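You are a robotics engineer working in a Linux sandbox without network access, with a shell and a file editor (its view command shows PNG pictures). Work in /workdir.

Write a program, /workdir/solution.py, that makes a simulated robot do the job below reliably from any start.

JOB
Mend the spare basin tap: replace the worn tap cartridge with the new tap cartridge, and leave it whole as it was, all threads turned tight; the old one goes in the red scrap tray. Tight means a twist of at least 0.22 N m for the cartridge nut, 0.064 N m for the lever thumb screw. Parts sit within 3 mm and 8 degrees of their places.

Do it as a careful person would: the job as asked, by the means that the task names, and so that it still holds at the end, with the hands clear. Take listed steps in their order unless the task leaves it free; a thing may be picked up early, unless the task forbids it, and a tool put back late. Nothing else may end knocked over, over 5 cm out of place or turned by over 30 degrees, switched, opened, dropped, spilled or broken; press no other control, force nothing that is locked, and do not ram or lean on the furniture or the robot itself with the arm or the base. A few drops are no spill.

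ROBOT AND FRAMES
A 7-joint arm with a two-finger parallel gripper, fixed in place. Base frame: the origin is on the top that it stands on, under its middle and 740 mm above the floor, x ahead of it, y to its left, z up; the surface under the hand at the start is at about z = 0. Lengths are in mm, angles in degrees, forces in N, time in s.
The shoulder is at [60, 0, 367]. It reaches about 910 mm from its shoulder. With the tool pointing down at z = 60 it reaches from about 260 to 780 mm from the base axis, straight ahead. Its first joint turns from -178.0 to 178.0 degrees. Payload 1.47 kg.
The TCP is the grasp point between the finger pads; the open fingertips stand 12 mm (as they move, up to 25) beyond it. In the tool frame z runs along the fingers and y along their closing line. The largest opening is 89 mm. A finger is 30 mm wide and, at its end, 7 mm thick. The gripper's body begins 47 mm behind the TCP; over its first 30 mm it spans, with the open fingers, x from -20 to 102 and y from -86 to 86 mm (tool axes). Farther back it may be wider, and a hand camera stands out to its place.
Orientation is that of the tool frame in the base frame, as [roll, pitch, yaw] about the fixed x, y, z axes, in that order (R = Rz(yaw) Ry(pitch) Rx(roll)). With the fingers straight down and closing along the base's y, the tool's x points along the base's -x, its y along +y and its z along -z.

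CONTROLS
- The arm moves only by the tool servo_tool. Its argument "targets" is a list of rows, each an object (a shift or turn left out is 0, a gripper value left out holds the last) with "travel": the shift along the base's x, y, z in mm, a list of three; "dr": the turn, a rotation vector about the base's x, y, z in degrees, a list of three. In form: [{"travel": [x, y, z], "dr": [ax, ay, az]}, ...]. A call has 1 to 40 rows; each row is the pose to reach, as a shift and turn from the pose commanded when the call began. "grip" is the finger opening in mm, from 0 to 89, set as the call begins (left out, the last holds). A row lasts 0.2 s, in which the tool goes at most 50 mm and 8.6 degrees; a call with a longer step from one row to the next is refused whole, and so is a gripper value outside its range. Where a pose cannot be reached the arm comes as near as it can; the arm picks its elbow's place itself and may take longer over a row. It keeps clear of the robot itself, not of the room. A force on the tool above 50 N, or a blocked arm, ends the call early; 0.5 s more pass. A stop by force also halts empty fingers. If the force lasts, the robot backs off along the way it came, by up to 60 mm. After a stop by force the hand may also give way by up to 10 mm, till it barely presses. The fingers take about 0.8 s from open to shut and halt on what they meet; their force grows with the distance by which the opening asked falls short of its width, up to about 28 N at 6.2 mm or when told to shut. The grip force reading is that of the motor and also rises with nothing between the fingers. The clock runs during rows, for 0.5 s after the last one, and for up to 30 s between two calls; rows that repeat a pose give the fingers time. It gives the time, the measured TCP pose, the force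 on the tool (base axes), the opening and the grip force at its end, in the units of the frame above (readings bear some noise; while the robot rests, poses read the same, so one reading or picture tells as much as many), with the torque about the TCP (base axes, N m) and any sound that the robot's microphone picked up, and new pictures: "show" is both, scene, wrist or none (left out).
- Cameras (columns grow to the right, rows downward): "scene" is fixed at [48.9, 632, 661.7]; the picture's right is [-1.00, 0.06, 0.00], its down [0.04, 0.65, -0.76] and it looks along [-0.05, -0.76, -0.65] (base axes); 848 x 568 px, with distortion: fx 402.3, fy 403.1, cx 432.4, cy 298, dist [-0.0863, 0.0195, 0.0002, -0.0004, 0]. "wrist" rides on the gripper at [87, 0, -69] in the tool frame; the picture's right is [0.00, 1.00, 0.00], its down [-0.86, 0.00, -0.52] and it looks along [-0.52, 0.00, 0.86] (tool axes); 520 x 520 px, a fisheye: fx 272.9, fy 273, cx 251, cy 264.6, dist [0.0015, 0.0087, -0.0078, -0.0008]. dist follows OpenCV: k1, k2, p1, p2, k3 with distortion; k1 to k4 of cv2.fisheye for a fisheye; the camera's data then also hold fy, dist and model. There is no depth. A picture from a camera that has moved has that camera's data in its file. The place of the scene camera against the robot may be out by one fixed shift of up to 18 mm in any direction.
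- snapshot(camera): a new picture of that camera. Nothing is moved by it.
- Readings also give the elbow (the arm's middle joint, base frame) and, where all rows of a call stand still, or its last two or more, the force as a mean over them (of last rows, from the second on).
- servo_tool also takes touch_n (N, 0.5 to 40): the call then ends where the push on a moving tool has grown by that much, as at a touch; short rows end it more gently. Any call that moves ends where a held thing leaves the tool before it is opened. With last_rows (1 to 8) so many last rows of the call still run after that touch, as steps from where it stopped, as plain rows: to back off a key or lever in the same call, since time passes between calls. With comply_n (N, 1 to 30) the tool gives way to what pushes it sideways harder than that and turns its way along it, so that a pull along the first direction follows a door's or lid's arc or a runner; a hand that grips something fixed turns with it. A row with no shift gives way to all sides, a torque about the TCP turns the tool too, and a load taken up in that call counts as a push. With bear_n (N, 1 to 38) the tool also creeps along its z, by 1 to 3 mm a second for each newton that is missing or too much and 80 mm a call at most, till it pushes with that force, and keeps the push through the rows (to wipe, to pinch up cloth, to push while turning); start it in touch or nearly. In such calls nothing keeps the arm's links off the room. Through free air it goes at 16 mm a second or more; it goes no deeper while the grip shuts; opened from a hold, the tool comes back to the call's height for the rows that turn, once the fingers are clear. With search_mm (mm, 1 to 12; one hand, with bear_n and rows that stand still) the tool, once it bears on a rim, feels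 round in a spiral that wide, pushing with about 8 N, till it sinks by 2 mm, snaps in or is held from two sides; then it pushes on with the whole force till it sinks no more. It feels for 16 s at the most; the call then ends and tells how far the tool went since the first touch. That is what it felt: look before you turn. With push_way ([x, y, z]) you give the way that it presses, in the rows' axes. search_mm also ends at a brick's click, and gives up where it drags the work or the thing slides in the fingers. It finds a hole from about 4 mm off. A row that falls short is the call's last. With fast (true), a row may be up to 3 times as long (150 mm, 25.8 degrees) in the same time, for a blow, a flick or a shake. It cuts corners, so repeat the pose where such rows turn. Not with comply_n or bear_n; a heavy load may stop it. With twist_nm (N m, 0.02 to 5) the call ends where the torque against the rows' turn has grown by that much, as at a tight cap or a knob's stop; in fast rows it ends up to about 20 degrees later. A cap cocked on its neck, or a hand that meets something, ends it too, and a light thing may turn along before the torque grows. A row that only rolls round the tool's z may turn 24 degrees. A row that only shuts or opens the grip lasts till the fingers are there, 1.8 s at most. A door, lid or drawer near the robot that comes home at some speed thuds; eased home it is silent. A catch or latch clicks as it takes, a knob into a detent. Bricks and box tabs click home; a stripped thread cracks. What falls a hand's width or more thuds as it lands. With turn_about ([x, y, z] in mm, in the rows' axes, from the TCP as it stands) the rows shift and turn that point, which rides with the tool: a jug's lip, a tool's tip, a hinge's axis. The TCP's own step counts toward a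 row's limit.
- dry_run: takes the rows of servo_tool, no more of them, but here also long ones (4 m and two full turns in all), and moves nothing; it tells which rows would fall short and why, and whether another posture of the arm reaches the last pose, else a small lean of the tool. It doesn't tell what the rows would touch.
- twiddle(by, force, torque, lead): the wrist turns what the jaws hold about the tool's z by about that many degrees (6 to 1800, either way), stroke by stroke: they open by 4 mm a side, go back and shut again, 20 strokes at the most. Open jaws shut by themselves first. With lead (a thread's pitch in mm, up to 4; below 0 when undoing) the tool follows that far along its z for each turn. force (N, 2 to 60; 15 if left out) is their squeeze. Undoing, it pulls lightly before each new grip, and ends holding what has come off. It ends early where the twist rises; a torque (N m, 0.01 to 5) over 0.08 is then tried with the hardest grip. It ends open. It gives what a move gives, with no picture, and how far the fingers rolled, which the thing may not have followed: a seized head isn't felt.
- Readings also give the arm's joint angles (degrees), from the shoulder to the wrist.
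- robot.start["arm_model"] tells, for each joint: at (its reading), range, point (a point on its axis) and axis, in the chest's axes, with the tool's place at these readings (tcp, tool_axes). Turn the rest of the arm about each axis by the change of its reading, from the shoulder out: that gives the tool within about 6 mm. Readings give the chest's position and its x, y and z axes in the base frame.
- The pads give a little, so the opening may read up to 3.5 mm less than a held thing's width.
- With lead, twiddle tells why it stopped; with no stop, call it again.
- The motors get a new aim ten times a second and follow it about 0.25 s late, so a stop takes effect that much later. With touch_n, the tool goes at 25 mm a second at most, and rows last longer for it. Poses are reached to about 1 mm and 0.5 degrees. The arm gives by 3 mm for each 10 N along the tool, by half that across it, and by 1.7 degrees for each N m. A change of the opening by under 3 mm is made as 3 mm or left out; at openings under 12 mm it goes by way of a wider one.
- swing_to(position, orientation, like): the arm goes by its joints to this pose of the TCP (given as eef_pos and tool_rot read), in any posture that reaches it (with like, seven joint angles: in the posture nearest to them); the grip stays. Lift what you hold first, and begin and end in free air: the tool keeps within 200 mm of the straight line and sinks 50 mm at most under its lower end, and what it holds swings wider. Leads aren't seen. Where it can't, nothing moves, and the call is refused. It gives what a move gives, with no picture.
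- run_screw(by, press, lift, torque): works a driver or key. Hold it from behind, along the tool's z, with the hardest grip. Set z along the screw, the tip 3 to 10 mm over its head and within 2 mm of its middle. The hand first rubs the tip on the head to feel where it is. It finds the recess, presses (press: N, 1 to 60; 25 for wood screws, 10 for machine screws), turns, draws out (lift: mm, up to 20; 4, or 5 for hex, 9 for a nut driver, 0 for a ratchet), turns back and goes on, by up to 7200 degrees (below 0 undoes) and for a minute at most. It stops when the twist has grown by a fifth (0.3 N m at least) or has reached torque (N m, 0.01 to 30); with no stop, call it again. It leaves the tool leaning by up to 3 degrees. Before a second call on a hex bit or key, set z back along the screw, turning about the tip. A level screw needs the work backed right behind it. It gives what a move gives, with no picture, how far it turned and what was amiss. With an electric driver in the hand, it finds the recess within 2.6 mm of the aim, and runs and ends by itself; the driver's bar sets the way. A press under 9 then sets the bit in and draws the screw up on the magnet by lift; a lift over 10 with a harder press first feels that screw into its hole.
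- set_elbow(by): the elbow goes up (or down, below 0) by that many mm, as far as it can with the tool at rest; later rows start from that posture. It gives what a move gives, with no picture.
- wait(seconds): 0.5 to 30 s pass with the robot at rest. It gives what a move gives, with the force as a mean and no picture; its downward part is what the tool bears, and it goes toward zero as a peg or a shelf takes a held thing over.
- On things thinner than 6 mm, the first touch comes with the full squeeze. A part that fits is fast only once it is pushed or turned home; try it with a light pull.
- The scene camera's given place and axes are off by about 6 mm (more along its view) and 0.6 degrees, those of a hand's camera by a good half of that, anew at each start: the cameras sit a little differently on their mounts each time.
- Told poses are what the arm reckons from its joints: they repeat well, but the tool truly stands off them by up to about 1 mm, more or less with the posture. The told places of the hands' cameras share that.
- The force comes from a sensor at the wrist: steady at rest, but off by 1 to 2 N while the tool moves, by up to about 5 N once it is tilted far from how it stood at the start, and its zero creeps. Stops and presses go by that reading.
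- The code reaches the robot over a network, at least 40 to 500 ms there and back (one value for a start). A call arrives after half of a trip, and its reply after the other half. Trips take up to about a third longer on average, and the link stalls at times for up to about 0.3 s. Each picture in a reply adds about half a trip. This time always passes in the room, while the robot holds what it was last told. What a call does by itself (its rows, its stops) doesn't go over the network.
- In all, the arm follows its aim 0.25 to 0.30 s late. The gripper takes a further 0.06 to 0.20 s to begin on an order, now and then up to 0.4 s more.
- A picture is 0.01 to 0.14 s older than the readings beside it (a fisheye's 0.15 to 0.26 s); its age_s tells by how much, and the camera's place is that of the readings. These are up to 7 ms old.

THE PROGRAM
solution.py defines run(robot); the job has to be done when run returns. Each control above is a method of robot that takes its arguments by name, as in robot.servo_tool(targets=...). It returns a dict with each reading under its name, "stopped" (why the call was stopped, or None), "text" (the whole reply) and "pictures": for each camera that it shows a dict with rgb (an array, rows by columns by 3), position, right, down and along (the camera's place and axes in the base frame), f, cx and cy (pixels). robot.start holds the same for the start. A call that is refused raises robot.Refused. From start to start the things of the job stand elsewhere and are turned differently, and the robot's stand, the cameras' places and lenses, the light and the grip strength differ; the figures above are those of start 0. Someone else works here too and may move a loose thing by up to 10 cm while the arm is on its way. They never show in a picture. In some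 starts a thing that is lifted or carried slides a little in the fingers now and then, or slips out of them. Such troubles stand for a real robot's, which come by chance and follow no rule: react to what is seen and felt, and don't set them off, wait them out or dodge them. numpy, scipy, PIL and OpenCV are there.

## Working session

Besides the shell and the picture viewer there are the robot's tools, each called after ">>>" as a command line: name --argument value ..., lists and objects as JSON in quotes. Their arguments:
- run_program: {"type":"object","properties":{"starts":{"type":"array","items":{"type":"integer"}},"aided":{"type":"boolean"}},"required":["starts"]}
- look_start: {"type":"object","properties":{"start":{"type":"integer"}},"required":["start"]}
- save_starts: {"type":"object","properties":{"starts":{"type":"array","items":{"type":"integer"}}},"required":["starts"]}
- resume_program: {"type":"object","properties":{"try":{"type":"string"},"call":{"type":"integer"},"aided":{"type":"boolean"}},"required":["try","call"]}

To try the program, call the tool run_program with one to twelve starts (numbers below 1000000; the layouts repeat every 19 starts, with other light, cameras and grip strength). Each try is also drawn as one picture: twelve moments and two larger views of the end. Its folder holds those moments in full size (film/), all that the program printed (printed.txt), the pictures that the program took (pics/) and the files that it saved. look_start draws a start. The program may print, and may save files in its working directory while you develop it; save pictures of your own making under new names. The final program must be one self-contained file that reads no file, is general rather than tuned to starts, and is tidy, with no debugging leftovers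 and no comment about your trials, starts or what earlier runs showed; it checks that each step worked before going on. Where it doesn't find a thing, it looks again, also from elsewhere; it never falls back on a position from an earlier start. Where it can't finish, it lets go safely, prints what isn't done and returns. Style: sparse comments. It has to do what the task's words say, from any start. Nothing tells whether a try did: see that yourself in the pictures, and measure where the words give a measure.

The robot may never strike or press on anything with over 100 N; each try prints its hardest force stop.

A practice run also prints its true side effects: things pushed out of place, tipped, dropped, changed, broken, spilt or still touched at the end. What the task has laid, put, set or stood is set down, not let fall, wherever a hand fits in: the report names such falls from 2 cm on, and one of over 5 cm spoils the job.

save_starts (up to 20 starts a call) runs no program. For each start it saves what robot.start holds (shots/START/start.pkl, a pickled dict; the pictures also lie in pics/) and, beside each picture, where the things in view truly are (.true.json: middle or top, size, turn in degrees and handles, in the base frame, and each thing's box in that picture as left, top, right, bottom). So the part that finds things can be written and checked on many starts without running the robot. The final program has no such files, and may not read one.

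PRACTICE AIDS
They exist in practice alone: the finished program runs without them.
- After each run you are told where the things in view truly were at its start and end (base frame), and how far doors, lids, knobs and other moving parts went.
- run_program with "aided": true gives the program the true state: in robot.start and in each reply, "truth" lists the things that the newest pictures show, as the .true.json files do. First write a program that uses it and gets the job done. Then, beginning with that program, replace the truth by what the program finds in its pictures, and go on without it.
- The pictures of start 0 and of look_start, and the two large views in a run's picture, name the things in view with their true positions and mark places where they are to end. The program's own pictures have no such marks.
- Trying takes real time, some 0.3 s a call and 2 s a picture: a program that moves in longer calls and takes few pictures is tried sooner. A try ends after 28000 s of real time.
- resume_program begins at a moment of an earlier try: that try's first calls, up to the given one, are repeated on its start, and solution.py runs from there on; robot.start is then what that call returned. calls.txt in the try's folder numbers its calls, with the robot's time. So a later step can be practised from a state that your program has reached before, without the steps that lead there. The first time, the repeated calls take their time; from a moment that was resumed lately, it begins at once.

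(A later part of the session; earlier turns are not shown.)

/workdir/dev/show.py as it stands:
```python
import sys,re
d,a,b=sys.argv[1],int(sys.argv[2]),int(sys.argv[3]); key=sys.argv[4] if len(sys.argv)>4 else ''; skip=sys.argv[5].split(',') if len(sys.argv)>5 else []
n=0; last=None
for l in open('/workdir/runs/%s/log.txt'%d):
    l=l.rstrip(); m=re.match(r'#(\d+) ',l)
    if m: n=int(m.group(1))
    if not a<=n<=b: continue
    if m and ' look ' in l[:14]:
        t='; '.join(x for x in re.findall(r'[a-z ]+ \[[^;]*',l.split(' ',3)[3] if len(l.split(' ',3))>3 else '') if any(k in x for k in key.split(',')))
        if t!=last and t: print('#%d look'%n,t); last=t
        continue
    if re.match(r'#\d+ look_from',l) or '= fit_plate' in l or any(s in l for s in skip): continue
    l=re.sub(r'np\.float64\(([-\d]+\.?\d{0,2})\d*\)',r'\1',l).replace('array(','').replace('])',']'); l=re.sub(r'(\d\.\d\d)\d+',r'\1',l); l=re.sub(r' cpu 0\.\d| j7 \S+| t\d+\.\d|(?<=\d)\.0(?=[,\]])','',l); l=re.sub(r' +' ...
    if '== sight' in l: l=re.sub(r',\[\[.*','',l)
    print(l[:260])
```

>>> run_program --starts '[74,75,76,77,78,79,80,81,82,83,84,85]' --aided true

```text
start 74: the program ran to its end; ended at 1201 s after 565 calls; force stops 0; side effects: none; picture: runs/021_start74/film.png
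truly, at the start (base frame, mm): new tap cartridge middle [523.0, 148.0, 45.0], turned 73.0 degrees; tap dome middle [640.0, -24.0, 127.0], turned 135.0 degrees; tap lever middle [663.0, -1.0, 162.0], turned 135.0 degrees; lever thumb screw middle [640.0, -24.0, 172.0], turned 135.0 degrees; red scrap tray inside top [389.0, 177.0, 16.0], turned 135.0 degrees; tap leaflet middle [400.0, -260.0, 133.0], turned 119.0 degrees; spare basin tap middle [667.0, 2.0, 66.0], turned 135.0 degrees; tap repair board middle [651.0, -14.0, 6.0], turned 135.0 degrees
truly, at the end (base frame, mm): tap dome middle [640.0, -25.0, 127.0], turned 62.0 degrees; tap lever middle [663.0, -2.0, 162.0], turned 133.0 degrees; lever thumb screw middle [640.0, -25.0, 172.0], turned 95.0 degrees; worn tap cartridge middle [392.0, 181.0, 49.0], turned 134.0 degrees; red scrap tray inside top [389.0, 177.0, 16.0], turned 135.0 degrees; spare basin tap middle [667.0, 2.0, 66.0], turned 135.0 degrees; tap repair board middle [651.0, -14.0, 6.0], turned 135.0 degrees; tap leaflet middle [400.0, -260.0, 133.0], turned 119.0 degrees; red scrap tray middle [389.0, 177.0, 23.0], turned 135.0 degrees
TROUBLE remove ['lever', 0] it slipped out of the fingers call 90
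TROUBLE remove ['cartridge nut', 0] it slipped out of the fingers call 172
DROP worn cartridge call 220
TROUBLE remove ['worn cartridge', 0] it slipped out of the fingers call 222
DROP cartridge nut call 305
TROUBLE fit ['cartridge nut', 0] it slipped out of the fingers call 307
DROP cartridge nut call 341
TROUBLE fit ['cartridge nut', 1] it slipped out of the fingers call 343
The tap is mended.

start 75: the program ran to its end; ended at 2500 s after 1039 calls; force stops 0; side effects: wt screw on the floor; wt nut was dropped, not set down; picture: runs/021_start75/film.png
truly, at the start (base frame, mm): new tap cartridge middle [383.0, 490.0, 45.0], turned 142.0 degrees; tap dome middle [520.0, 485.0, 127.0], turned 180.0 degrees; tap lever middle [520.0, 518.0, 162.0], turned 180.0 degrees; lever thumb screw middle [520.0, 485.0, 172.0], turned 180.0 degrees; red scrap tray inside top [200.0, 450.0, 16.0], turned 180.0 degrees; tap leaflet middle [482.0, 179.0, 133.0], turned 177.0 degrees; spare basin tap middle [520.0, 523.0, 66.0], turned 180.0 degrees; tap repair board middle [520.0, 500.0, 6.0], turned 180.0 degrees; red scrap tray middle [200.0, 450.0, 23.0], turned 180.0 degrees
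truly, at the end (base frame, mm): tap dome middle [519.0, 485.0, 127.0], turned -180.0 degrees; tap lever middle [519.0, 517.0, 162.0], turned -179.0 degrees; worn tap cartridge middle [201.0, 454.0, 49.0], turned 180.0 degrees; red scrap tray inside top [200.0, 450.0, 16.0], turned 180.0 degrees; tap leaflet middle [480.0, 174.0, 133.0], turned 179.0 degrees; spare basin tap middle [519.0, 523.0, 66.0], turned 180.0 degrees; tap repair board middle [520.0, 500.0, 6.0], turned 180.0 degrees; red scrap tray middle [200.0, 450.0, 23.0], turned 180.0 degrees
DROP cartridge nut call 150
TROUBLE remove ['cartridge nut', 0] it slipped out of the fingers call 152
DROP worn cartridge call 269
TROUBLE remove ['worn cartridge', 0] it slipped out of the fingers call 271
DROP cartridge nut call 469
TROUBLE fit ['cartridge nut', 0] it slipped out of the fingers call 471
TROUBLE fit ['cartridge nut', 1] it slipped out of the fingers call 505
DROP cartridge nut call 572
TROUBLE fit ['cartridge nut', 2] it slipped out of the fingers call 574
TROUBLE fit ['thumb screw', 0] it is not in sight call 813
TROUBLE fit ['thumb screw', 1] it is not in sight call 858
TROUBLE fit ['thumb screw', 2] it is not in sight call 903
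TROUBLE fit ['thumb screw', 3] it is not in sight call 948
TROUBLE fit ['thumb screw', 4] it is not in sight call 993
TROUBLE fit ['thumb screw', 5] it is not in sight call 1038
Not done: fit the thumb screw (it is not in sight)

start 76: the program ran to its end; ended at 410 s after 197 calls; force stops 0; side effects: none; picture: runs/021_start76/film.png
truly, at the start (base frame, mm): new tap cartridge middle [566.0, 101.0, 45.0], turned -155.0 degrees; tap dome middle [640.0, -24.0, 127.0], turned 135.0 degrees; tap lever middle [663.0, -1.0, 162.0], turned 135.0 degrees; lever thumb screw middle [640.0, -24.0, 172.0], turned 135.0 degrees; red scrap tray inside top [489.0, 224.0, 16.0], turned -38.0 degrees; tap leaflet middle [439.0, -220.0, 133.0], turned 138.0 degrees; spare basin tap middle [667.0, 2.0, 66.0], turned 135.0 degrees; tap repair board middle [651.0, -14.0, 6.0], turned 135.0 degrees; red scrap tray middle [489.0, 224.0, 23.0], turned -38.0 degrees
truly, at the end (base frame, mm): new tap cartridge middle [566.0, 101.0, 45.0], turned -155.0 degrees; tap dome middle [640.0, -25.0, 127.0], turned 135.0 degrees; tap lever middle [663.0, -2.0, 162.0], turned 135.0 degrees; lever thumb screw middle [860.0, -81.0, 23.0], turned 133.0 degrees; worn tap cartridge middle [641.0, -24.0, 127.0], turned 135.0 degrees; red scrap tray inside top [489.0, 224.0, 16.0], turned -38.0 degrees; spare basin tap middle [667.0, 2.0, 66.0], turned 135.0 degrees; tap repair board middle [651.0, -14.0, 6.0], turned 135.0 degrees; tap leaflet middle [439.0, -220.0, 133.0], turned 138.0 degrees; red scrap tray middle [489.0, 224.0, 23.0], turned -38.0 degrees
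DROP thumb screw call 74
TROUBLE remove ['thumb screw', 0] it slipped out of the fingers call 76
TROUBLE remove ['thumb screw', 1] it is not in sight call 100
TROUBLE remove ['thumb screw', 2] it is not in sight call 124
TROUBLE remove ['thumb screw', 3] it is not in sight call 148
TROUBLE remove ['thumb screw', 4] it is not in sight call 172
TROUBLE remove ['thumb screw', 5] it is not in sight call 196
Not done: take off the thumb screw (it is not in sight); take off the lever; take off the dome; take off the cartridge nut; put the worn cartridge in the tray; fit the new cartridge; fit the cartridge nut; fit the dome; fit the lever; fit the thumb screw

start 77: the program ran to its end; ended at 1252 s after 562 calls; force stops 0; side effects: none; picture: runs/021_start77/film.png
truly, at the start (base frame, mm): new tap cartridge middle [484.0, 140.0, 45.0], turned 67.0 degrees; tap dome middle [605.0, 82.0, 127.0], turned 135.0 degrees; tap lever middle [628.0, 105.0, 162.0], turned 135.0 degrees; lever thumb screw middle [605.0, 82.0, 172.0], turned 135.0 degrees; red scrap tray inside top [444.0, 300.0, 16.0], turned -93.0 degrees; tap leaflet middle [351.0, -171.0, 133.0], turned 147.0 degrees; spare basin tap middle [632.0, 109.0, 66.0], turned 135.0 degrees; tap repair board middle [615.0, 92.0, 6.0], turned 135.0 degrees; red scrap tray middle [444.0, 300.0, 23.0], turned -93.0 degrees
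truly, at the end (base frame, mm): tap dome middle [605.0, 81.0, 127.0], turned 72.0 degrees; tap lever middle [628.0, 104.0, 162.0], turned 134.0 degrees; lever thumb screw middle [605.0, 81.0, 172.0], turned 72.0 degrees; worn tap cartridge middle [440.0, 302.0, 49.0], turned 134.0 degrees; red scrap tray inside top [435.0, 301.0, 16.0], turned -90.0 degrees; spare basin tap middle [632.0, 108.0, 66.0], turned 135.0 degrees; tap repair board middle [615.0, 92.0, 6.0], turned 135.0 degrees; red scrap tray middle [435.0, 301.0, 23.0], turned -90.0 degrees
DROP dome call 104
TROUBLE remove ['dome', 0] it slipped out of the fingers call 106
TROUBLE remove ['dome', 1] the fingers meet something call 157
TROUBLE remove ['dome', 2] the fingers meet something call 201
DROP cartridge nut call 322
TROUBLE remove ['cartridge nut', 0] it slipped out of the fingers call 324
DROP cartridge nut call 355
TROUBLE remove ['cartridge nut', 1] it slipped out of the fingers call 357
The tap is mended.

start 78: the program ran to its end; ended at 2056 s after 827 calls; force stops 0; side effects: none; picture: runs/021_start78/film.png
truly, at the start (base frame, mm): new tap cartridge middle [407.0, 231.0, 45.0], turned 54.0 degrees; tap dome middle [569.0, 117.0, 127.0], turned 135.0 degrees; tap lever middle [592.0, 140.0, 162.0], turned 135.0 degrees; lever thumb screw middle [569.0, 117.0, 172.0], turned 135.0 degrees; red scrap tray inside top [318.0, 318.0, 16.0], turned 135.0 degrees; spare basin tap middle [596.0, 144.0, 66.0], turned 135.0 degrees; tap repair board middle [580.0, 128.0, 6.0], turned 135.0 degrees
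truly, at the end (base frame, mm): new tap cartridge middle [570.0, 118.0, 127.0], turned 135.0 degrees; tap dome middle [569.0, 116.0, 127.0], turned 135.0 degrees; tap lever middle [459.0, 405.0, 23.0], turned 106.0 degrees; lever thumb screw middle [660.0, -2.0, 22.0], turned 67.0 degrees; worn tap cartridge middle [323.0, 319.0, 49.0], turned 135.0 degrees; red scrap tray inside top [318.0, 318.0, 16.0], turned 135.0 degrees; red scrap tray middle [318.0, 318.0, 23.0], turned 135.0 degrees; spare basin tap middle [596.0, 143.0, 66.0], turned 135.0 degrees; tap repair board middle [580.0, 127.0, 6.0], turned 135.0 degrees
DROP cartridge nut call 153
TROUBLE remove ['cartridge nut', 0] it slipped out of the fingers call 155
DROP lever call 295
TROUBLE fit ['lever', 0] it slipped out of the fingers call 297
TROUBLE fit ['lever', 1] it slipped out of the fingers call 393
TROUBLE fit ['lever', 2] there is no free place for it on the board call 435
TROUBLE fit ['lever', 3] it slipped out of the fingers call 535
TROUBLE fit ['lever', 4] it could not be stood upright call 736
TROUBLE fit ['lever', 5] it slipped out of the fingers call 826
Not done: fit the lever (it slipped out of the fingers); fit the thumb screw

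start 79: the program ran to its end; ended at 1090 s after 489 calls; force stops 0; side effects: none; picture: runs/021_start79/film.png
truly, at the start (base frame, mm): new tap cartridge middle [531.0, 205.0, 45.0], turned -105.0 degrees; tap dome middle [640.0, 46.0, 127.0], turned 135.0 degrees; tap lever middle [663.0, 69.0, 162.0], turned 135.0 degrees; lever thumb screw middle [640.0, 46.0, 172.0], turned 135.0 degrees; red scrap tray inside top [389.0, 248.0, 16.0], turned 135.0 degrees; red scrap tray middle [389.0, 248.0, 23.0], turned 135.0 degrees
truly, at the end (base frame, mm): new tap cartridge middle [641.0, 47.0, 128.0], turned 138.0 degrees; cartridge nut middle [520.0, -134.0, 13.0], turned 63.0 degrees; tap dome middle [608.0, 236.0, 32.0], turned 135.0 degrees; tap lever middle [676.0, 123.0, 30.0], turned -53.0 degrees; lever thumb screw middle [517.0, 127.0, 22.0], turned 76.0 degrees; worn tap cartridge middle [393.0, 251.0, 49.0], turned 135.0 degrees; red scrap tray inside top [389.0, 248.0, 16.0], turned 135.0 degrees; tap leaflet middle [380.0, -151.0, 133.0], turned 120.0 degrees; spare basin tap middle [667.0, 74.0, 66.0], turned 135.0 degrees; tap repair board middle [650.0, 57.0, 6.0], turned 135.0 degrees
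DROP lever call 87
TROUBLE remove ['lever', 0] it slipped out of the fingers call 89
DROP new cartridge call 242
TROUBLE fit ['new cartridge', 0] it slipped out of the fingers call 244
DROP cartridge nut call 370
TROUBLE fit ['cartridge nut', 0] it slipped out of the fingers call 372
DROP cartridge nut call 407
TROUBLE fit ['cartridge nut', 1] it slipped out of the fingers call 409
TROUBLE fit ['cartridge nut', 2] the hand cannot get at it call 434
TROUBLE fit ['cartridge nut', 3] the hand cannot get at it call 452
TROUBLE fit ['cartridge nut', 4] the hand cannot get at it call 470
TROUBLE fit ['cartridge nut', 5] the hand cannot get at it call 488
Not done: fit the cartridge nut (the hand cannot get at it); fit the dome; fit the lever; fit the thumb screw

start 80: the program ran to its end; ended at 2622 s after 1083 calls; force stops 0; side effects: wt nut was dropped, not set down; wt lever was dropped, not set down; picture: runs/021_start80/film.png
truly, at the start (base frame, mm): new tap cartridge middle [468.0, 46.0, 45.0], turned -159.0 degrees; tap dome middle [569.0, 46.0, 127.0], turned 135.0 degrees; tap lever middle [592.0, 69.0, 162.0], turned 135.0 degrees; lever thumb screw middle [569.0, 46.0, 172.0], turned 135.0 degrees; red scrap tray inside top [318.0, 247.0, 16.0], turned 135.0 degrees; tap leaflet middle [402.0, -158.0, 133.0], turned 135.0 degrees; spare basin tap middle [596.0, 73.0, 66.0], turned 135.0 degrees; tap repair board middle [580.0, 57.0, 6.0], turned 135.0 degrees
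truly, at the end (base frame, mm): tap dome middle [569.0, 46.0, 127.0], turned 129.0 degrees; tap lever middle [592.0, 70.0, 162.0], turned 136.0 degrees; lever thumb screw middle [569.0, 46.0, 172.0], turned 174.0 degrees; worn tap cartridge middle [324.0, 251.0, 49.0], turned 135.0 degrees; red scrap tray inside top [318.0, 248.0, 16.0], turned 135.0 degrees; spare basin tap middle [596.0, 73.0, 66.0], turned 135.0 degrees; tap repair board middle [580.0, 57.0, 6.0], turned 135.0 degrees; tap leaflet middle [402.0, -158.0, 133.0], turned 135.0 degrees; red scrap tray middle [318.0, 248.0, 23.0], turned 135.0 degrees
DROP lever call 89
TROUBLE remove ['lever', 0] it slipped out of the fingers call 91
DROP cartridge nut call 268
TROUBLE fit ['cartridge nut', 0] it slipped out of the fingers call 270
DROP cartridge nut call 305
TROUBLE fit ['cartridge nut', 1] it slipped out of the fingers call 307
DROP lever call 468
TROUBLE fit ['lever', 0] it slipped out of the fingers call 470
TROUBLE fit ['lever', 1] it could not be stood upright call 674
TROUBLE fit ['lever', 2] there is nothing to set it on call 840
TROUBLE fit ['lever', 3] it slipped out of the fingers call 911
The tap is mended.

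start 81: the program ran to its end; ended at 1417 s after 728 calls; force stops 0; side effects: none; picture: runs/021_start81/film.png
truly, at the start (base frame, mm): new tap cartridge middle [525.0, 128.0, 45.0], turned 33.0 degrees; tap dome middle [640.0, -24.0, 127.0], turned 135.0 degrees; tap lever middle [663.0, -1.0, 162.0], turned 135.0 degrees; lever thumb screw middle [640.0, -24.0, 172.0], turned 135.0 degrees; red scrap tray inside top [489.0, 222.0, 16.0], turned -148.0 degrees; tap leaflet middle [442.0, -247.0, 133.0], turned 142.0 degrees; spare basin tap middle [667.0, 2.0, 66.0], turned 135.0 degrees; tap repair board middle [651.0, -14.0, 6.0], turned 135.0 degrees
truly, at the end (base frame, mm): new tap cartridge middle [525.0, 128.0, 45.0], turned 33.0 degrees; tap dome middle [640.0, -25.0, 127.0], turned 135.0 degrees; tap lever middle [663.0, -2.0, 162.0], turned 135.0 degrees; lever thumb screw middle [522.0, 45.0, 22.0], turned 150.0 degrees; red scrap tray inside top [489.0, 222.0, 16.0], turned -148.0 degrees; spare basin tap middle [667.0, 2.0, 66.0], turned 135.0 degrees; tap repair board middle [651.0, -14.0, 6.0], turned 135.0 degrees; red scrap tray middle [489.0, 222.0, 23.0], turned -148.0 degrees; tap leaflet middle [442.0, -247.0, 133.0], turned 142.0 degrees
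DROP thumb screw call 73
TROUBLE remove ['thumb screw', 0] it slipped out of the fingers call 75
TROUBLE remove ['thumb screw', 1] it could not be stood upright call 280
TROUBLE remove ['thumb screw', 2] it is not between the fingers call 369
TROUBLE remove ['thumb screw', 3] the fingers meet something call 392
TROUBLE remove ['thumb screw', 4] something is in the way call 521
TROUBLE remove ['thumb screw', 5] it could not be stood upright call 727
Not done: take off the thumb screw (it could not be stood upright); take off the lever; take off the dome; take off the cartridge nut; put the worn cartridge in the tray; fit the new cartridge; fit the cartridge nut; fit the dome; fit the lever; fit the thumb screw

start 82: the program ran to its end; ended at 1576 s after 360 calls; force stops 1, the hardest at 50 N; side effects: none; picture: runs/021_start82/film.png
truly, at the start (base frame, mm): new tap cartridge middle [454.0, 80.0, 45.0], turned 21.0 degrees; tap dome middle [605.0, -60.0, 127.0], turned 135.0 degrees; tap lever middle [628.0, -37.0, 162.0], turned 135.0 degrees; lever thumb screw middle [605.0, -60.0, 172.0], turned 135.0 degrees; red scrap tray inside top [353.0, 142.0, 16.0], turned 135.0 degrees; tap leaflet middle [367.0, -226.0, 133.0], turned 140.0 degrees; spare basin tap middle [632.0, -33.0, 66.0], turned 135.0 degrees
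truly, at the end (base frame, mm): new tap cartridge middle [454.0, 80.0, 45.0], turned 21.0 degrees; tap dome middle [604.0, -60.0, 127.0], turned 135.0 degrees; tap lever middle [402.0, -81.0, 23.0], turned -151.0 degrees; lever thumb screw middle [542.0, 78.0, 22.0], turned 89.0 degrees; worn tap cartridge middle [606.0, -58.0, 127.0], turned 135.0 degrees; red scrap tray inside top [353.0, 142.0, 16.0], turned 135.0 degrees; tap leaflet middle [367.0, -227.0, 133.0], turned 140.0 degrees; spare basin tap middle [631.0, -33.0, 66.0], turned 135.0 degrees; tap repair board middle [615.0, -49.0, 6.0], turned 135.0 degrees; red scrap tray middle [353.0, 142.0, 23.0], turned 135.0 degrees
DROP lever call 91
TROUBLE remove ['lever', 0] it slipped out of the fingers call 93
TROUBLE remove ['lever', 1] it is not in sight call 138
TROUBLE remove ['lever', 2] it is not in sight call 183
TROUBLE remove ['lever', 3] it is not in sight call 269
TROUBLE remove ['lever', 4] it is not in sight call 314
TROUBLE remove ['lever', 5] it is not in sight call 359
Not done: take off the lever (it is not in sight); take off the dome; take off the cartridge nut; put the worn cartridge in the tray; fit the new cartridge; fit the cartridge nut; fit the dome; fit the lever; fit the thumb screw

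start 83: the program ran to its end; ended at 833 s after 408 calls; force stops 0; side effects: none; picture: runs/021_start83/film.png
truly, at the start (base frame, mm): new tap cartridge middle [395.0, 180.0, 45.0], turned 0.0 degrees; tap dome middle [569.0, 46.0, 127.0], turned 135.0 degrees; tap lever middle [592.0, 69.0, 162.0], turned 135.0 degrees; lever thumb screw middle [569.0, 46.0, 172.0], turned 135.0 degrees; red scrap tray inside top [318.0, 248.0, 16.0], turned 135.0 degrees; red scrap tray middle [318.0, 248.0, 23.0], turned 135.0 degrees
truly, at the end (base frame, mm): tap dome middle [569.0, 47.0, 127.0], turned 134.0 degrees; tap lever middle [592.0, 70.0, 162.0], turned 134.0 degrees; lever thumb screw middle [569.0, 47.0, 172.0], turned 78.0 degrees; worn tap cartridge middle [323.0, 249.0, 49.0], turned 134.0 degrees; red scrap tray inside top [318.0, 248.0, 16.0], turned 135.0 degrees; spare basin tap middle [596.0, 74.0, 66.0], turned 135.0 degrees; tap repair board middle [580.0, 57.0, 6.0], turned 135.0 degrees; tap leaflet middle [314.0, -202.0, 133.0], turned 132.0 degrees; red scrap tray middle [318.0, 248.0, 23.0], turned 135.0 degrees
DROP dome call 103
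TROUBLE remove ['dome', 0] it slipped out of the fingers call 105
DROP new cartridge call 228
TROUBLE fit ['new cartridge', 0] it slipped out of the fingers call 230
The tap is mended.

start 84: the program ran to its end; ended at 1335 s after 526 calls; force stops 0; side effects: none; picture: runs/021_start84/film.png
truly, at the start (base frame, mm): new tap cartridge middle [275.0, 565.0, 45.0], turned 3.0 degrees; tap dome middle [520.0, 485.0, 127.0], turned 180.0 degrees; tap lever middle [520.0, 518.0, 162.0], turned 180.0 degrees; lever thumb screw middle [520.0, 485.0, 172.0], turned 180.0 degrees; red scrap tray inside top [200.0, 450.0, 16.0], turned 180.0 degrees; red scrap tray middle [200.0, 450.0, 23.0], turned 180.0 degrees
truly, at the end (base frame, mm): new tap cartridge middle [527.0, 542.0, 97.0], turned 132.0 degrees; cartridge nut middle [165.0, 558.0, 25.0], turned 126.0 degrees; tap dome middle [365.0, 428.0, 32.0], turned 180.0 degrees; tap lever middle [347.0, 584.0, 27.0], turned -146.0 degrees; lever thumb screw middle [375.0, 488.0, 22.0], turned 75.0 degrees; worn tap cartridge middle [202.0, 456.0, 49.0], turned 180.0 degrees; red scrap tray inside top [200.0, 450.0, 16.0], turned -180.0 degrees; spare basin tap middle [520.0, 523.0, 66.0], turned -180.0 degrees; tap repair board middle [520.0, 500.0, 6.0], turned -180.0 degrees; red scrap tray middle [200.0, 450.0, 23.0], turned -180.0 degrees; tap leaflet middle [471.0, 135.0, 133.0], turned 172.0 degrees
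DROP thumb screw call 72
TROUBLE remove ['thumb screw', 0] it slipped out of the fingers call 74
DROP lever call 144
TROUBLE remove ['lever', 0] it slipped out of the fingers call 146
DROP new cartridge call 333
TROUBLE fit ['new cartridge', 0] it slipped out of the fingers call 335
TROUBLE fit ['new cartridge', 1] it is not in sight call 373
TROUBLE fit ['new cartridge', 2] it is not in sight call 411
TROUBLE fit ['new cartridge', 3] it is not in sight call 449
TROUBLE fit ['new cartridge', 4] it is not in sight call 487
TROUBLE fit ['new cartridge', 5] it is not in sight call 525
Not done: fit the new cartridge (it is not in sight); fit the cartridge nut; fit the dome; fit the lever; fit the thumb screw

start 85: the program ran to its end; ended at 829 s after 408 calls; force stops 0; side effects: none; picture: runs/021_start85/film.png
truly, at the start (base frame, mm): new tap cartridge middle [571.0, 37.0, 45.0], turned 10.0 degrees; tap dome middle [711.0, -24.0, 127.0], turned 135.0 degrees; tap lever middle [734.0, -1.0, 162.0], turned 135.0 degrees; lever thumb screw middle [711.0, -24.0, 172.0], turned 135.0 degrees; red scrap tray inside top [546.0, 212.0, 16.0], turned -73.0 degrees
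truly, at the end (base frame, mm): tap dome middle [710.0, -24.0, 127.0], turned 89.0 degrees; tap lever middle [732.0, 0.0, 162.0], turned 138.0 degrees; lever thumb screw middle [710.0, -24.0, 172.0], turned 83.0 degrees; worn tap cartridge middle [552.0, 216.0, 49.0], turned 135.0 degrees; red scrap tray inside top [546.0, 213.0, 16.0], turned -73.0 degrees; spare basin tap middle [737.0, 3.0, 66.0], turned 135.0 degrees; tap repair board middle [721.0, -14.0, 6.0], turned 135.0 degrees; tap leaflet middle [478.0, -242.0, 133.0], turned 119.0 degrees; red scrap tray middle [546.0, 213.0, 23.0], turned -73.0 degrees
DROP worn cartridge call 170
TROUBLE remove ['worn cartridge', 0] it slipped out of the fingers call 172
DROP dome call 281
TROUBLE fit ['dome', 0] it slipped out of the fingers call 283
The tap is mended.
```

```bash
cd /workdir; python3 dev/show.py 021_start81 70 290 "screw" "= quality,fit_pose,travel<,over_tap,feel_top<,dry_run,== inspect,lift<,put_down<park<recover p,free_places,lower_and_clasp<pick<recover p" | cut -c1-215 | head -120
```

```text
#70 comes_away<unscrew<take_off {'touch_n': 3} p[640.9,-23.8,205] r[-179.6,0,138.1] F[-0.1,-0.3,-0.3] M[0.03,0,0] op22.1/28.0
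DROP thumb screw call 73
#74 put_down<park<remove {'grip': 29.1} p[513.2,51.5,104.7] r[-179.7,-0.2,44.9] F[-0.1,-0.2,0.1] M[0.01,-0.01,0] op28.6/0.1 ['heard: thud']
#75 put_down<park<remove {'grip': 0} p[513.2,51.4,104.7] r[-179.7,-0.2,44.9] F[-0.1,-0.3,0.2] M[0.04,-0.01,0.01] op0.0/22.6
TROUBLE remove ['thumb screw',0] it slipped out of the fingers call 75
#76 withdraw p[514.1,51.6,250] r[-179.9,0.1,44.8] F[-0.3,-0.3,0] M[0.04,-0.03,-0.01] op0.0/22.5
#78 look  screw [537,23,22] y-27 t180
 == feel_top ['thumb screw'] -inf
#82 recover<remove p[640.6,-24.1,214.7] r[-180,0,44.8] F[0,-0.1,-0.3] M[0.02,0.01,0] op15.0/0.0
 == search ['thumb screw'] [537. 22.11 31.5 ] tilt 180 axis 131 x -48.9 cpu 2.4
#100 pick<recover<remove p[535.3,22.9,260] r[-180,0.2,122.4] F[0.2,-0.1,0.1] M[0.02,0.02,-0.01] op88.7/0.0
 == grips ['thumb screw'] [Grip(place=[537. ,22.11,39. ],yaw=314.87,lean=0,lean_after=0,width=21.6,spare=18.0),Grip(place=[531.35,27.78,40. ],yaw=314.87,lean=5,lean_after=5,width=21.6,spare=18.0),Grip(place=[537. ,2
#103 lower_and_clasp<pick<recover p[537.8,21.8,84.2] r[-179.7,0.1,135] F[0,-0.3,0.2] M[0.03,0.01,-0.01] op39.1/0.0
#104 touch<lower_and_clasp<pick {'touch_n': 4} p[538.1,22.4,39.3] r[-179.8,0.1,135] F[0.2,0,0.2] M[0,0.03,0] op39.1/0.1
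#105 clasp<lower_and_clasp<pick {'grip': 0} p[538,22.5,39.1] r[-179.8,0.1,135] F[0.1,-0.1,0.1] M[0.01,0.01,0] op21.8/27.6
#108 park<recover<remove p[537.7,22.5,280.6] r[-179.7,0.1,135] F[0.1,-0.2,0] M[0.03,0.02,-0.01] op21.8/27.9
#111 put_down<park<recover p[604.6,144.6,99.4] r[-179.8,0.1,44.9] F[-0.4,0,0] M[-0.01,-0.05,0] op21.8/28.0
#112 touch<put_down<park {'touch_n': 3} p[605.4,145.1,55.6] r[-179.8,0.1,44.9] F[0.1,-0.2,0.2] M[0.03,0.02,0] op21.8/27.9
#113 touch<put_down<park {'touch_n': 2} p[604.7,144.4,39.2] r[-179.8,0.1,44.9] F[0.1,0.1,0.5] M[0,-0.01,-0.01] op21.8/28.4 stopped in row 9: touch
#114 release<put_down<park {'grip': 39.8} p[604.4,144.9,39] r[179.7,0,44.9] F[0.1,-0.2,0.1] M[0.03,0.03,0] op39.1/0.2
#115 put_down<park<recover p[604.5,145.1,94] r[179.7,0,44.9] F[0.1,-0.1,-0.2] M[0.01,0.02,-0.01] op39.1/0.1
 == put_down [] [604.7 144.4 31.5] tilt 180 axis 41 x -138.9
#119 look  screw [605,145,22] y-118 t180
 == search ['thumb screw'] [605.84 143.48 31.5 ] tilt 180 axis -59 x 121.2 cpu 5.9
#133 pick<recover<remove p[605.6,145.8,260.6] r[179.7,0.1,133.6] F[0.2,-0.2,-0.3] M[0.03,0.03,0] op88.4/0.0
 == grips ['thumb screw'] [Grip(place=[605.84,143.48,39. ],yaw=554.87,lean=0,lean_after=0,width=21.6,spare=18.0),Grip(place=[605.84,143.48,39. ],yaw=524.87,lean=0,lean_after=0,width=21.6,spare=18.0),Grip(place=[605.
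#136 lower_and_clasp<pick<recover p[605.3,143.4,84.1] r[179.8,0,14.9] F[0.2,-0.4,0.1] M[0.05,0.02,0.01] op39.4/0.2
#137 touch<lower_and_clasp<pick {'touch_n': 4} p[605.4,143.5,39] r[179.8,0,15] F[0.1,-0.3,-0.1] M[0.03,0.02,0] op39.4/0.0
#138 clasp<lower_and_clasp<pick {'grip': 0} p[605.7,143.8,38.9] r[179.8,0,15] F[0,-0.2,0.1] M[0.02,0.01,0] op21.1/27.6
#141 park<recover<remove p[605.8,143.7,280.1] r[179.8,0,14.9] F[-0.1,-0.3,-0.3] M[0.04,-0.01,0] op21.1/27.7
#144 put_down<park<recover p[520.5,45,98.7] r[179.9,0.1,44.9] F[0,-0.4,-0.6] M[0.07,0,-0.01] op21.1/27.9
#145 touch<put_down<park {'touch_n': 3} p[521,44.8,54.6] r[179.9,0.1,44.9] F[-0.1,-0.3,0.1] M[0.04,-0.02,0] op21.1/28.0
#146 touch<put_down<park {'touch_n': 2} p[520.6,45.3,38.7] r[179.9,0.1,44.9] F[-0.1,-0.1,0.5] M[0.03,0,0] op21.1/27.9 stopped in row 9: touch
#147 release<put_down<park {'grip': 39.1} p[520.6,45.3,38.7] r[179.9,0.1,44.9] F[0,-0.2,0.3] M[0.03,0,0] op39.1/0.1
#148 put_down<park<recover p[520.3,45.1,93.3] r[179.9,0.1,44.9] F[0,-0.2,-0.2] M[0.03,-0.01,-0.01] op39.1/0.1
 == put_down [] [520.6 45.3 31.5] tilt 180 axis -29 x 151.2
#152 look  screw [520,45,22] y-89 t180
 == search ['thumb screw'] [520.67 43.4 31.5 ] tilt 180 axis 153 x -26.6 cpu 2.7
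#166 pick<recover<remove p[517.1,44.8,259.5] r[180,0.1,125.1] F[-0.1,-0.3,-0.2] M[0.04,-0.02,0] op88.7/0.0
 == grips ['thumb screw'] [Grip(place=[520.67,43.4 ,39. ],yaw=254.87,lean=0,lean_after=0,width=21.6,spare=18.0),Grip(place=[520.67,43.4 ,39. ],yaw=284.87,lean=0,lean_after=0,width=21.6,spare=18.0),Grip(place=[520.67
#169 lower_and_clasp<pick<recover p[520.2,42.6,84.2] r[-180,-0.1,75] F[0.2,0,-0.1] M[0,0.02,0] op40.1/0.1
#170 touch<lower_and_clasp<pick {'touch_n': 4} p[520.4,43.3,39] r[179.9,-0.2,75.1] F[0.1,-0.3,0.1] M[0.05,0.03,0] op40.1/0.0
#171 clasp<lower_and_clasp<pick {'grip': 0} p[520.4,43.2,39] r[179.9,-0.2,75.1] F[0.4,-0.3,0.2] M[0.05,0.06,0] op21.1/27.9
#174 park<recover<remove p[520.5,42.7,280.3] r[179.9,-0.1,75.1] F[-0.1,-0.1,-0.4] M[0.02,0,0] op21.1/27.9
#177 put_down<park<recover p[442.2,120.3,99] r[180,-0.2,45] F[0.2,0.1,0.2] M[-0.01,0.03,0.01] op21.1/28.1
#178 touch<put_down<park {'touch_n': 3} p[442,120.6,55.5] r[180,-0.2,45] F[0.1,-0.3,0.1] M[0.04,0.01,0] op21.1/27.7
#179 touch<put_down<park {'touch_n': 2} p[442.5,120.4,38.9] r[180,-0.2,45] F[-0.1,-0.3,1] M[0.02,0.05,0] op21.1/28.4 stopped in row 9: touch
#180 release<put_down<park {'grip': 39.1} p[442.5,120.5,38.8] r[180,-0.2,45] F[0.3,-0.3,-0.1] M[0.05,0.04,0] op39.1/0.2
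#181 put_down<park<recover p[441.1,120.2,93.2] r[179.9,0.1,44.9] F[0.3,-0.2,0] M[0.03,0.04,-0.01] op39.1/0.0
 == put_down [] [442.5 120.4 31.5] tilt 180 axis 123 x -56.6
#185 look  screw [444,121,22] y-120 t180
 == search ['thumb screw'] [443.82 120.06 31.5 ] tilt 180 axis 152 x -28.4 cpu 2.8
#199 pick<recover<remove p[439.8,124,260.3] r[179.9,0.2,135.6] F[0.2,-0.4,-0.1] M[0.07,0.03,0] op88.7/0.1
 == grips ['thumb screw'] [Grip(place=[443.82,120.06,39. ],yaw=254.87,lean=0,lean_after=0,width=21.6,spare=18.0),Grip(place=[443.82,120.06,39. ],yaw=284.87,lean=0,lean_after=0,width=21.6,spare=18.0),Grip(place=[443.
#202 lower_and_clasp<pick<recover p[443.6,120.3,83.8] r[-180,0.1,74.9] F[0,-0.3,0.1] M[0.07,-0.01,0.01] op39.4/0.0
#203 touch<lower_and_clasp<pick {'touch_n': 4} p[443.1,120.2,39.2] r[179.9,0.1,74.9] F[0.2,-0.2,0] M[0.03,0.02,0.01] op39.4/0.0
#204 clasp<lower_and_clasp<pick {'grip': 0} p[443.1,120.2,39.2] r[179.9,0.1,74.9] F[0.2,-0.3,0] M[0.05,0.03,0.01] op21.1/27.4
#207 park<recover<remove p[443.4,120.3,280.5] r[179.9,0.1,74.9] F[0,-0.2,-0.2] M[0.06,0,0.01] op21.1/27.7
#210 put_down<park<recover p[602.8,145,98.6] r[179.9,0.1,44.6] F[0.2,-0.7,-0.2] M[0.12,0.04,0.01] op21.1/28.2
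#211 touch<put_down<park {'touch_n': 3} p[603.5,145.1,55.2] r[179.9,0.1,44.6] F[0,-0.5,-0.1] M[0.09,0,0] op21.1/27.8
#212 touch<put_down<park {'touch_n': 2} p[603.3,145.1,39] r[179.9,0.1,44.6] F[-0.2,-0.3,0.6] M[0.08,0,0] op21.1/28.0 stopped in row 8: touch
#213 release<put_down<park {'grip': 39.1} p[603.3,145.1,39] r[179.9,0.1,44.6] F[-0.1,-0.6,0] M[0.1,-0.01,0.01] op39.1/0.1
#214 put_down<park<recover p[602.9,145.2,94] r[179.9,0.1,44.6] F[-0.1,-0.3,-0.2] M[0.05,-0.01,0.01] op39.1/0.1
 == put_down [] [603.3 145.1 31.5] tilt 180 axis 122 x -58.4
#218 look  screw [605,146,22] y-150 t180
 == search ['thumb screw'] [605.05 144.77 31.5 ] tilt 180 axis -58 x 122.4 cpu 3.0
#232 pick<recover<remove p[605.1,146.1,260.5] r[-179.9,0.1,134] F[0,-0.4,-0.2] M[0.06,0,0] op88.7/0.0
 == grips ['thumb screw'] [Grip(place=[605.05,144.77,39. ],yaw=554.87,lean=0,lean_after=0,width=21.6,spare=18.0),Grip(place=[605.05,144.77,39. ],yaw=524.87,lean=0,lean_after=0,width=21.6,spare=18.0),Grip(place=[605.
#235 lower_and_clasp<pick<recover p[605.2,143.9,84.9] r[-179.9,-0.1,15] F[0.4,-0.1,-0.1] M[0.01,0.05,0.01] op40.1/0.1
#236 touch<lower_and_clasp<pick {'touch_n': 4} p[605.2,144,39.2] r[-179.9,-0.1,15.1] F[0.2,-0.3,0.4] M[0.06,0.03,0.01] op40.1/0.2
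#237 clasp<lower_and_clasp<pick {'grip': 0} p[604.5,144.9,39.2] r[-179.9,-0.1,15.1] F[0.2,-0.4,0.2] M[0.06,0.02,0.01] op21.1/27.8
#240 park<recover<remove p[604.6,144.6,279.9] r[-179.9,-0.1,15.1] F[0,-0.3,-0.3] M[0.05,0.01,0] op21.1/27.5
#243 put_down<park<recover p[701.3,-157.8,99.6] r[-180,-0.3,45] F[0.1,-0.6,-0.1] M[0.11,0.01,0.01] op21.1/27.8
#244 touch<put_down<park {'touch_n': 3} p[701.2,-157.5,55] r[-179.9,-0.3,45] F[0.1,-0.5,0] M[0.07,0.01,0.01] op21.1/27.8
#245 touch<put_down<park {'touch_n': 2} p[700.8,-157.7,39.1] r[-180,-0.3,45] F[0.3,-0.6,0.8] M[0.06,0.01,0] op21.1/28.1 stopped in row 9: touch
#246 release<put_down<park {'grip': 39.1} p[700.8,-157.6,39.1] r[180,0.2,45] F[0,-0.3,0] M[0.06,-0.01,0] op39.1/0.0
#247 put_down<park<recover p[700.7,-157.4,93.8] r[180,0.2,44.9] F[0.2,-0.7,0] M[0.11,0.03,0.01] op39.1/0.2
 == put_down [] [ 700.8 -157.7 31.5] tilt 180 axis -28 x 152.4
#251 look  screw [701,-157,22] y-120 t180
 == search ['thumb screw'] [ 701.05 -159.01 31.5 ] tilt 180 axis -55 x 124.8 cpu 2.6
#265 pick<recover<remove p[701.5,-160.8,259.1] r[-180,0.3,107.2] F[0,-0.3,-0.1] M[0.05,0.01,0] op88.7/0.2
 == grips ['thumb screw'] [Grip(place=[ 701.05,-159.01,39. ],yaw=554.87,lean=0,lean_after=0,width=21.6,spare=18.0),Grip(place=[ 701.05,-159.01,39. ],yaw=524.87,lean=0,lean_after=0,width=21.6,spare=18.0),Grip(place=[
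#268 lower_and_clasp<pick<recover p[701.5,-158.7,84.3] r[-179.9,0.2,15.1] F[0.3,-0.4,0.4] M[0.07,0.03,0] op39.4/0.0
#269 touch<lower_and_clasp<pick {'touch_n': 4} p[701.2,-158.9,38.9] r[-179.9,0.3,15.1] F[0.1,-0.4,0.2] M[0.06,0.02,0.01] op39.4/0.0
#270 clasp<lower_and_clasp<pick {'grip': 0} p[701.2,-158.9,39.1] r[-179.9,0.2,15.1] F[0.3,-0.6,0.6] M[0.1,0.03,0.01] op21.1/28.0
#273 park<recover<remove p[701.1,-159.4,280.8] r[-180,0.2,15.1] F[0.2,-0.1,0.1] M[0.03,0.04,0] op21.1/27.8
#276 put_down<park<recover p[471.3,64.6,98.9] r[-179.8,0.2,15.1] F[0.1,-0.4,-0.1] M[0.08,0.01,0.01] op21.1/27.8
#277 touch<put_down<park {'touch_n': 3} p[471.1,64.1,54.4] r[-179.9,0.3,15.1] F[0,-0.5,0.1] M[0.09,0,0] op21.1/27.9
#278 touch<put_down<park {'touch_n': 2} p[471.1,65.4,38.9] r[-179.9,0.2,15.1] F[0.3,-0.1,0.7] M[0.07,0.03,0.01] op21.1/27.7 stopped in row 9: touch
#279 release<put_down<park {'grip': 39.1} p[471.6,64.6,38.8] r[-179.9,0.2,15.1] F[0.4,-0.2,0.3] M[0.04,0.06,0] op39.1/0.1
#280 put_down<park<recover p[471,64.4,93.5] r[-179.9,0.2,15.1] F[0.5,-0.2,-0.2] M[0.03,0.07,0] op39.1/0.0
 == put_down [] [471.1 65.4 31.5] tilt 180 axis -55 x 124.8
TROUBLE remove ['thumb screw',1] it could not be stood upright call 280
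#281 withdraw p[471.6,65,250.2] r[180,0.1,15.1] F[0.3,-0.2,0] M[0.04,0.04,0] op39.1/0.1
#283 look  screw [471,64,22] y-120 t180
```

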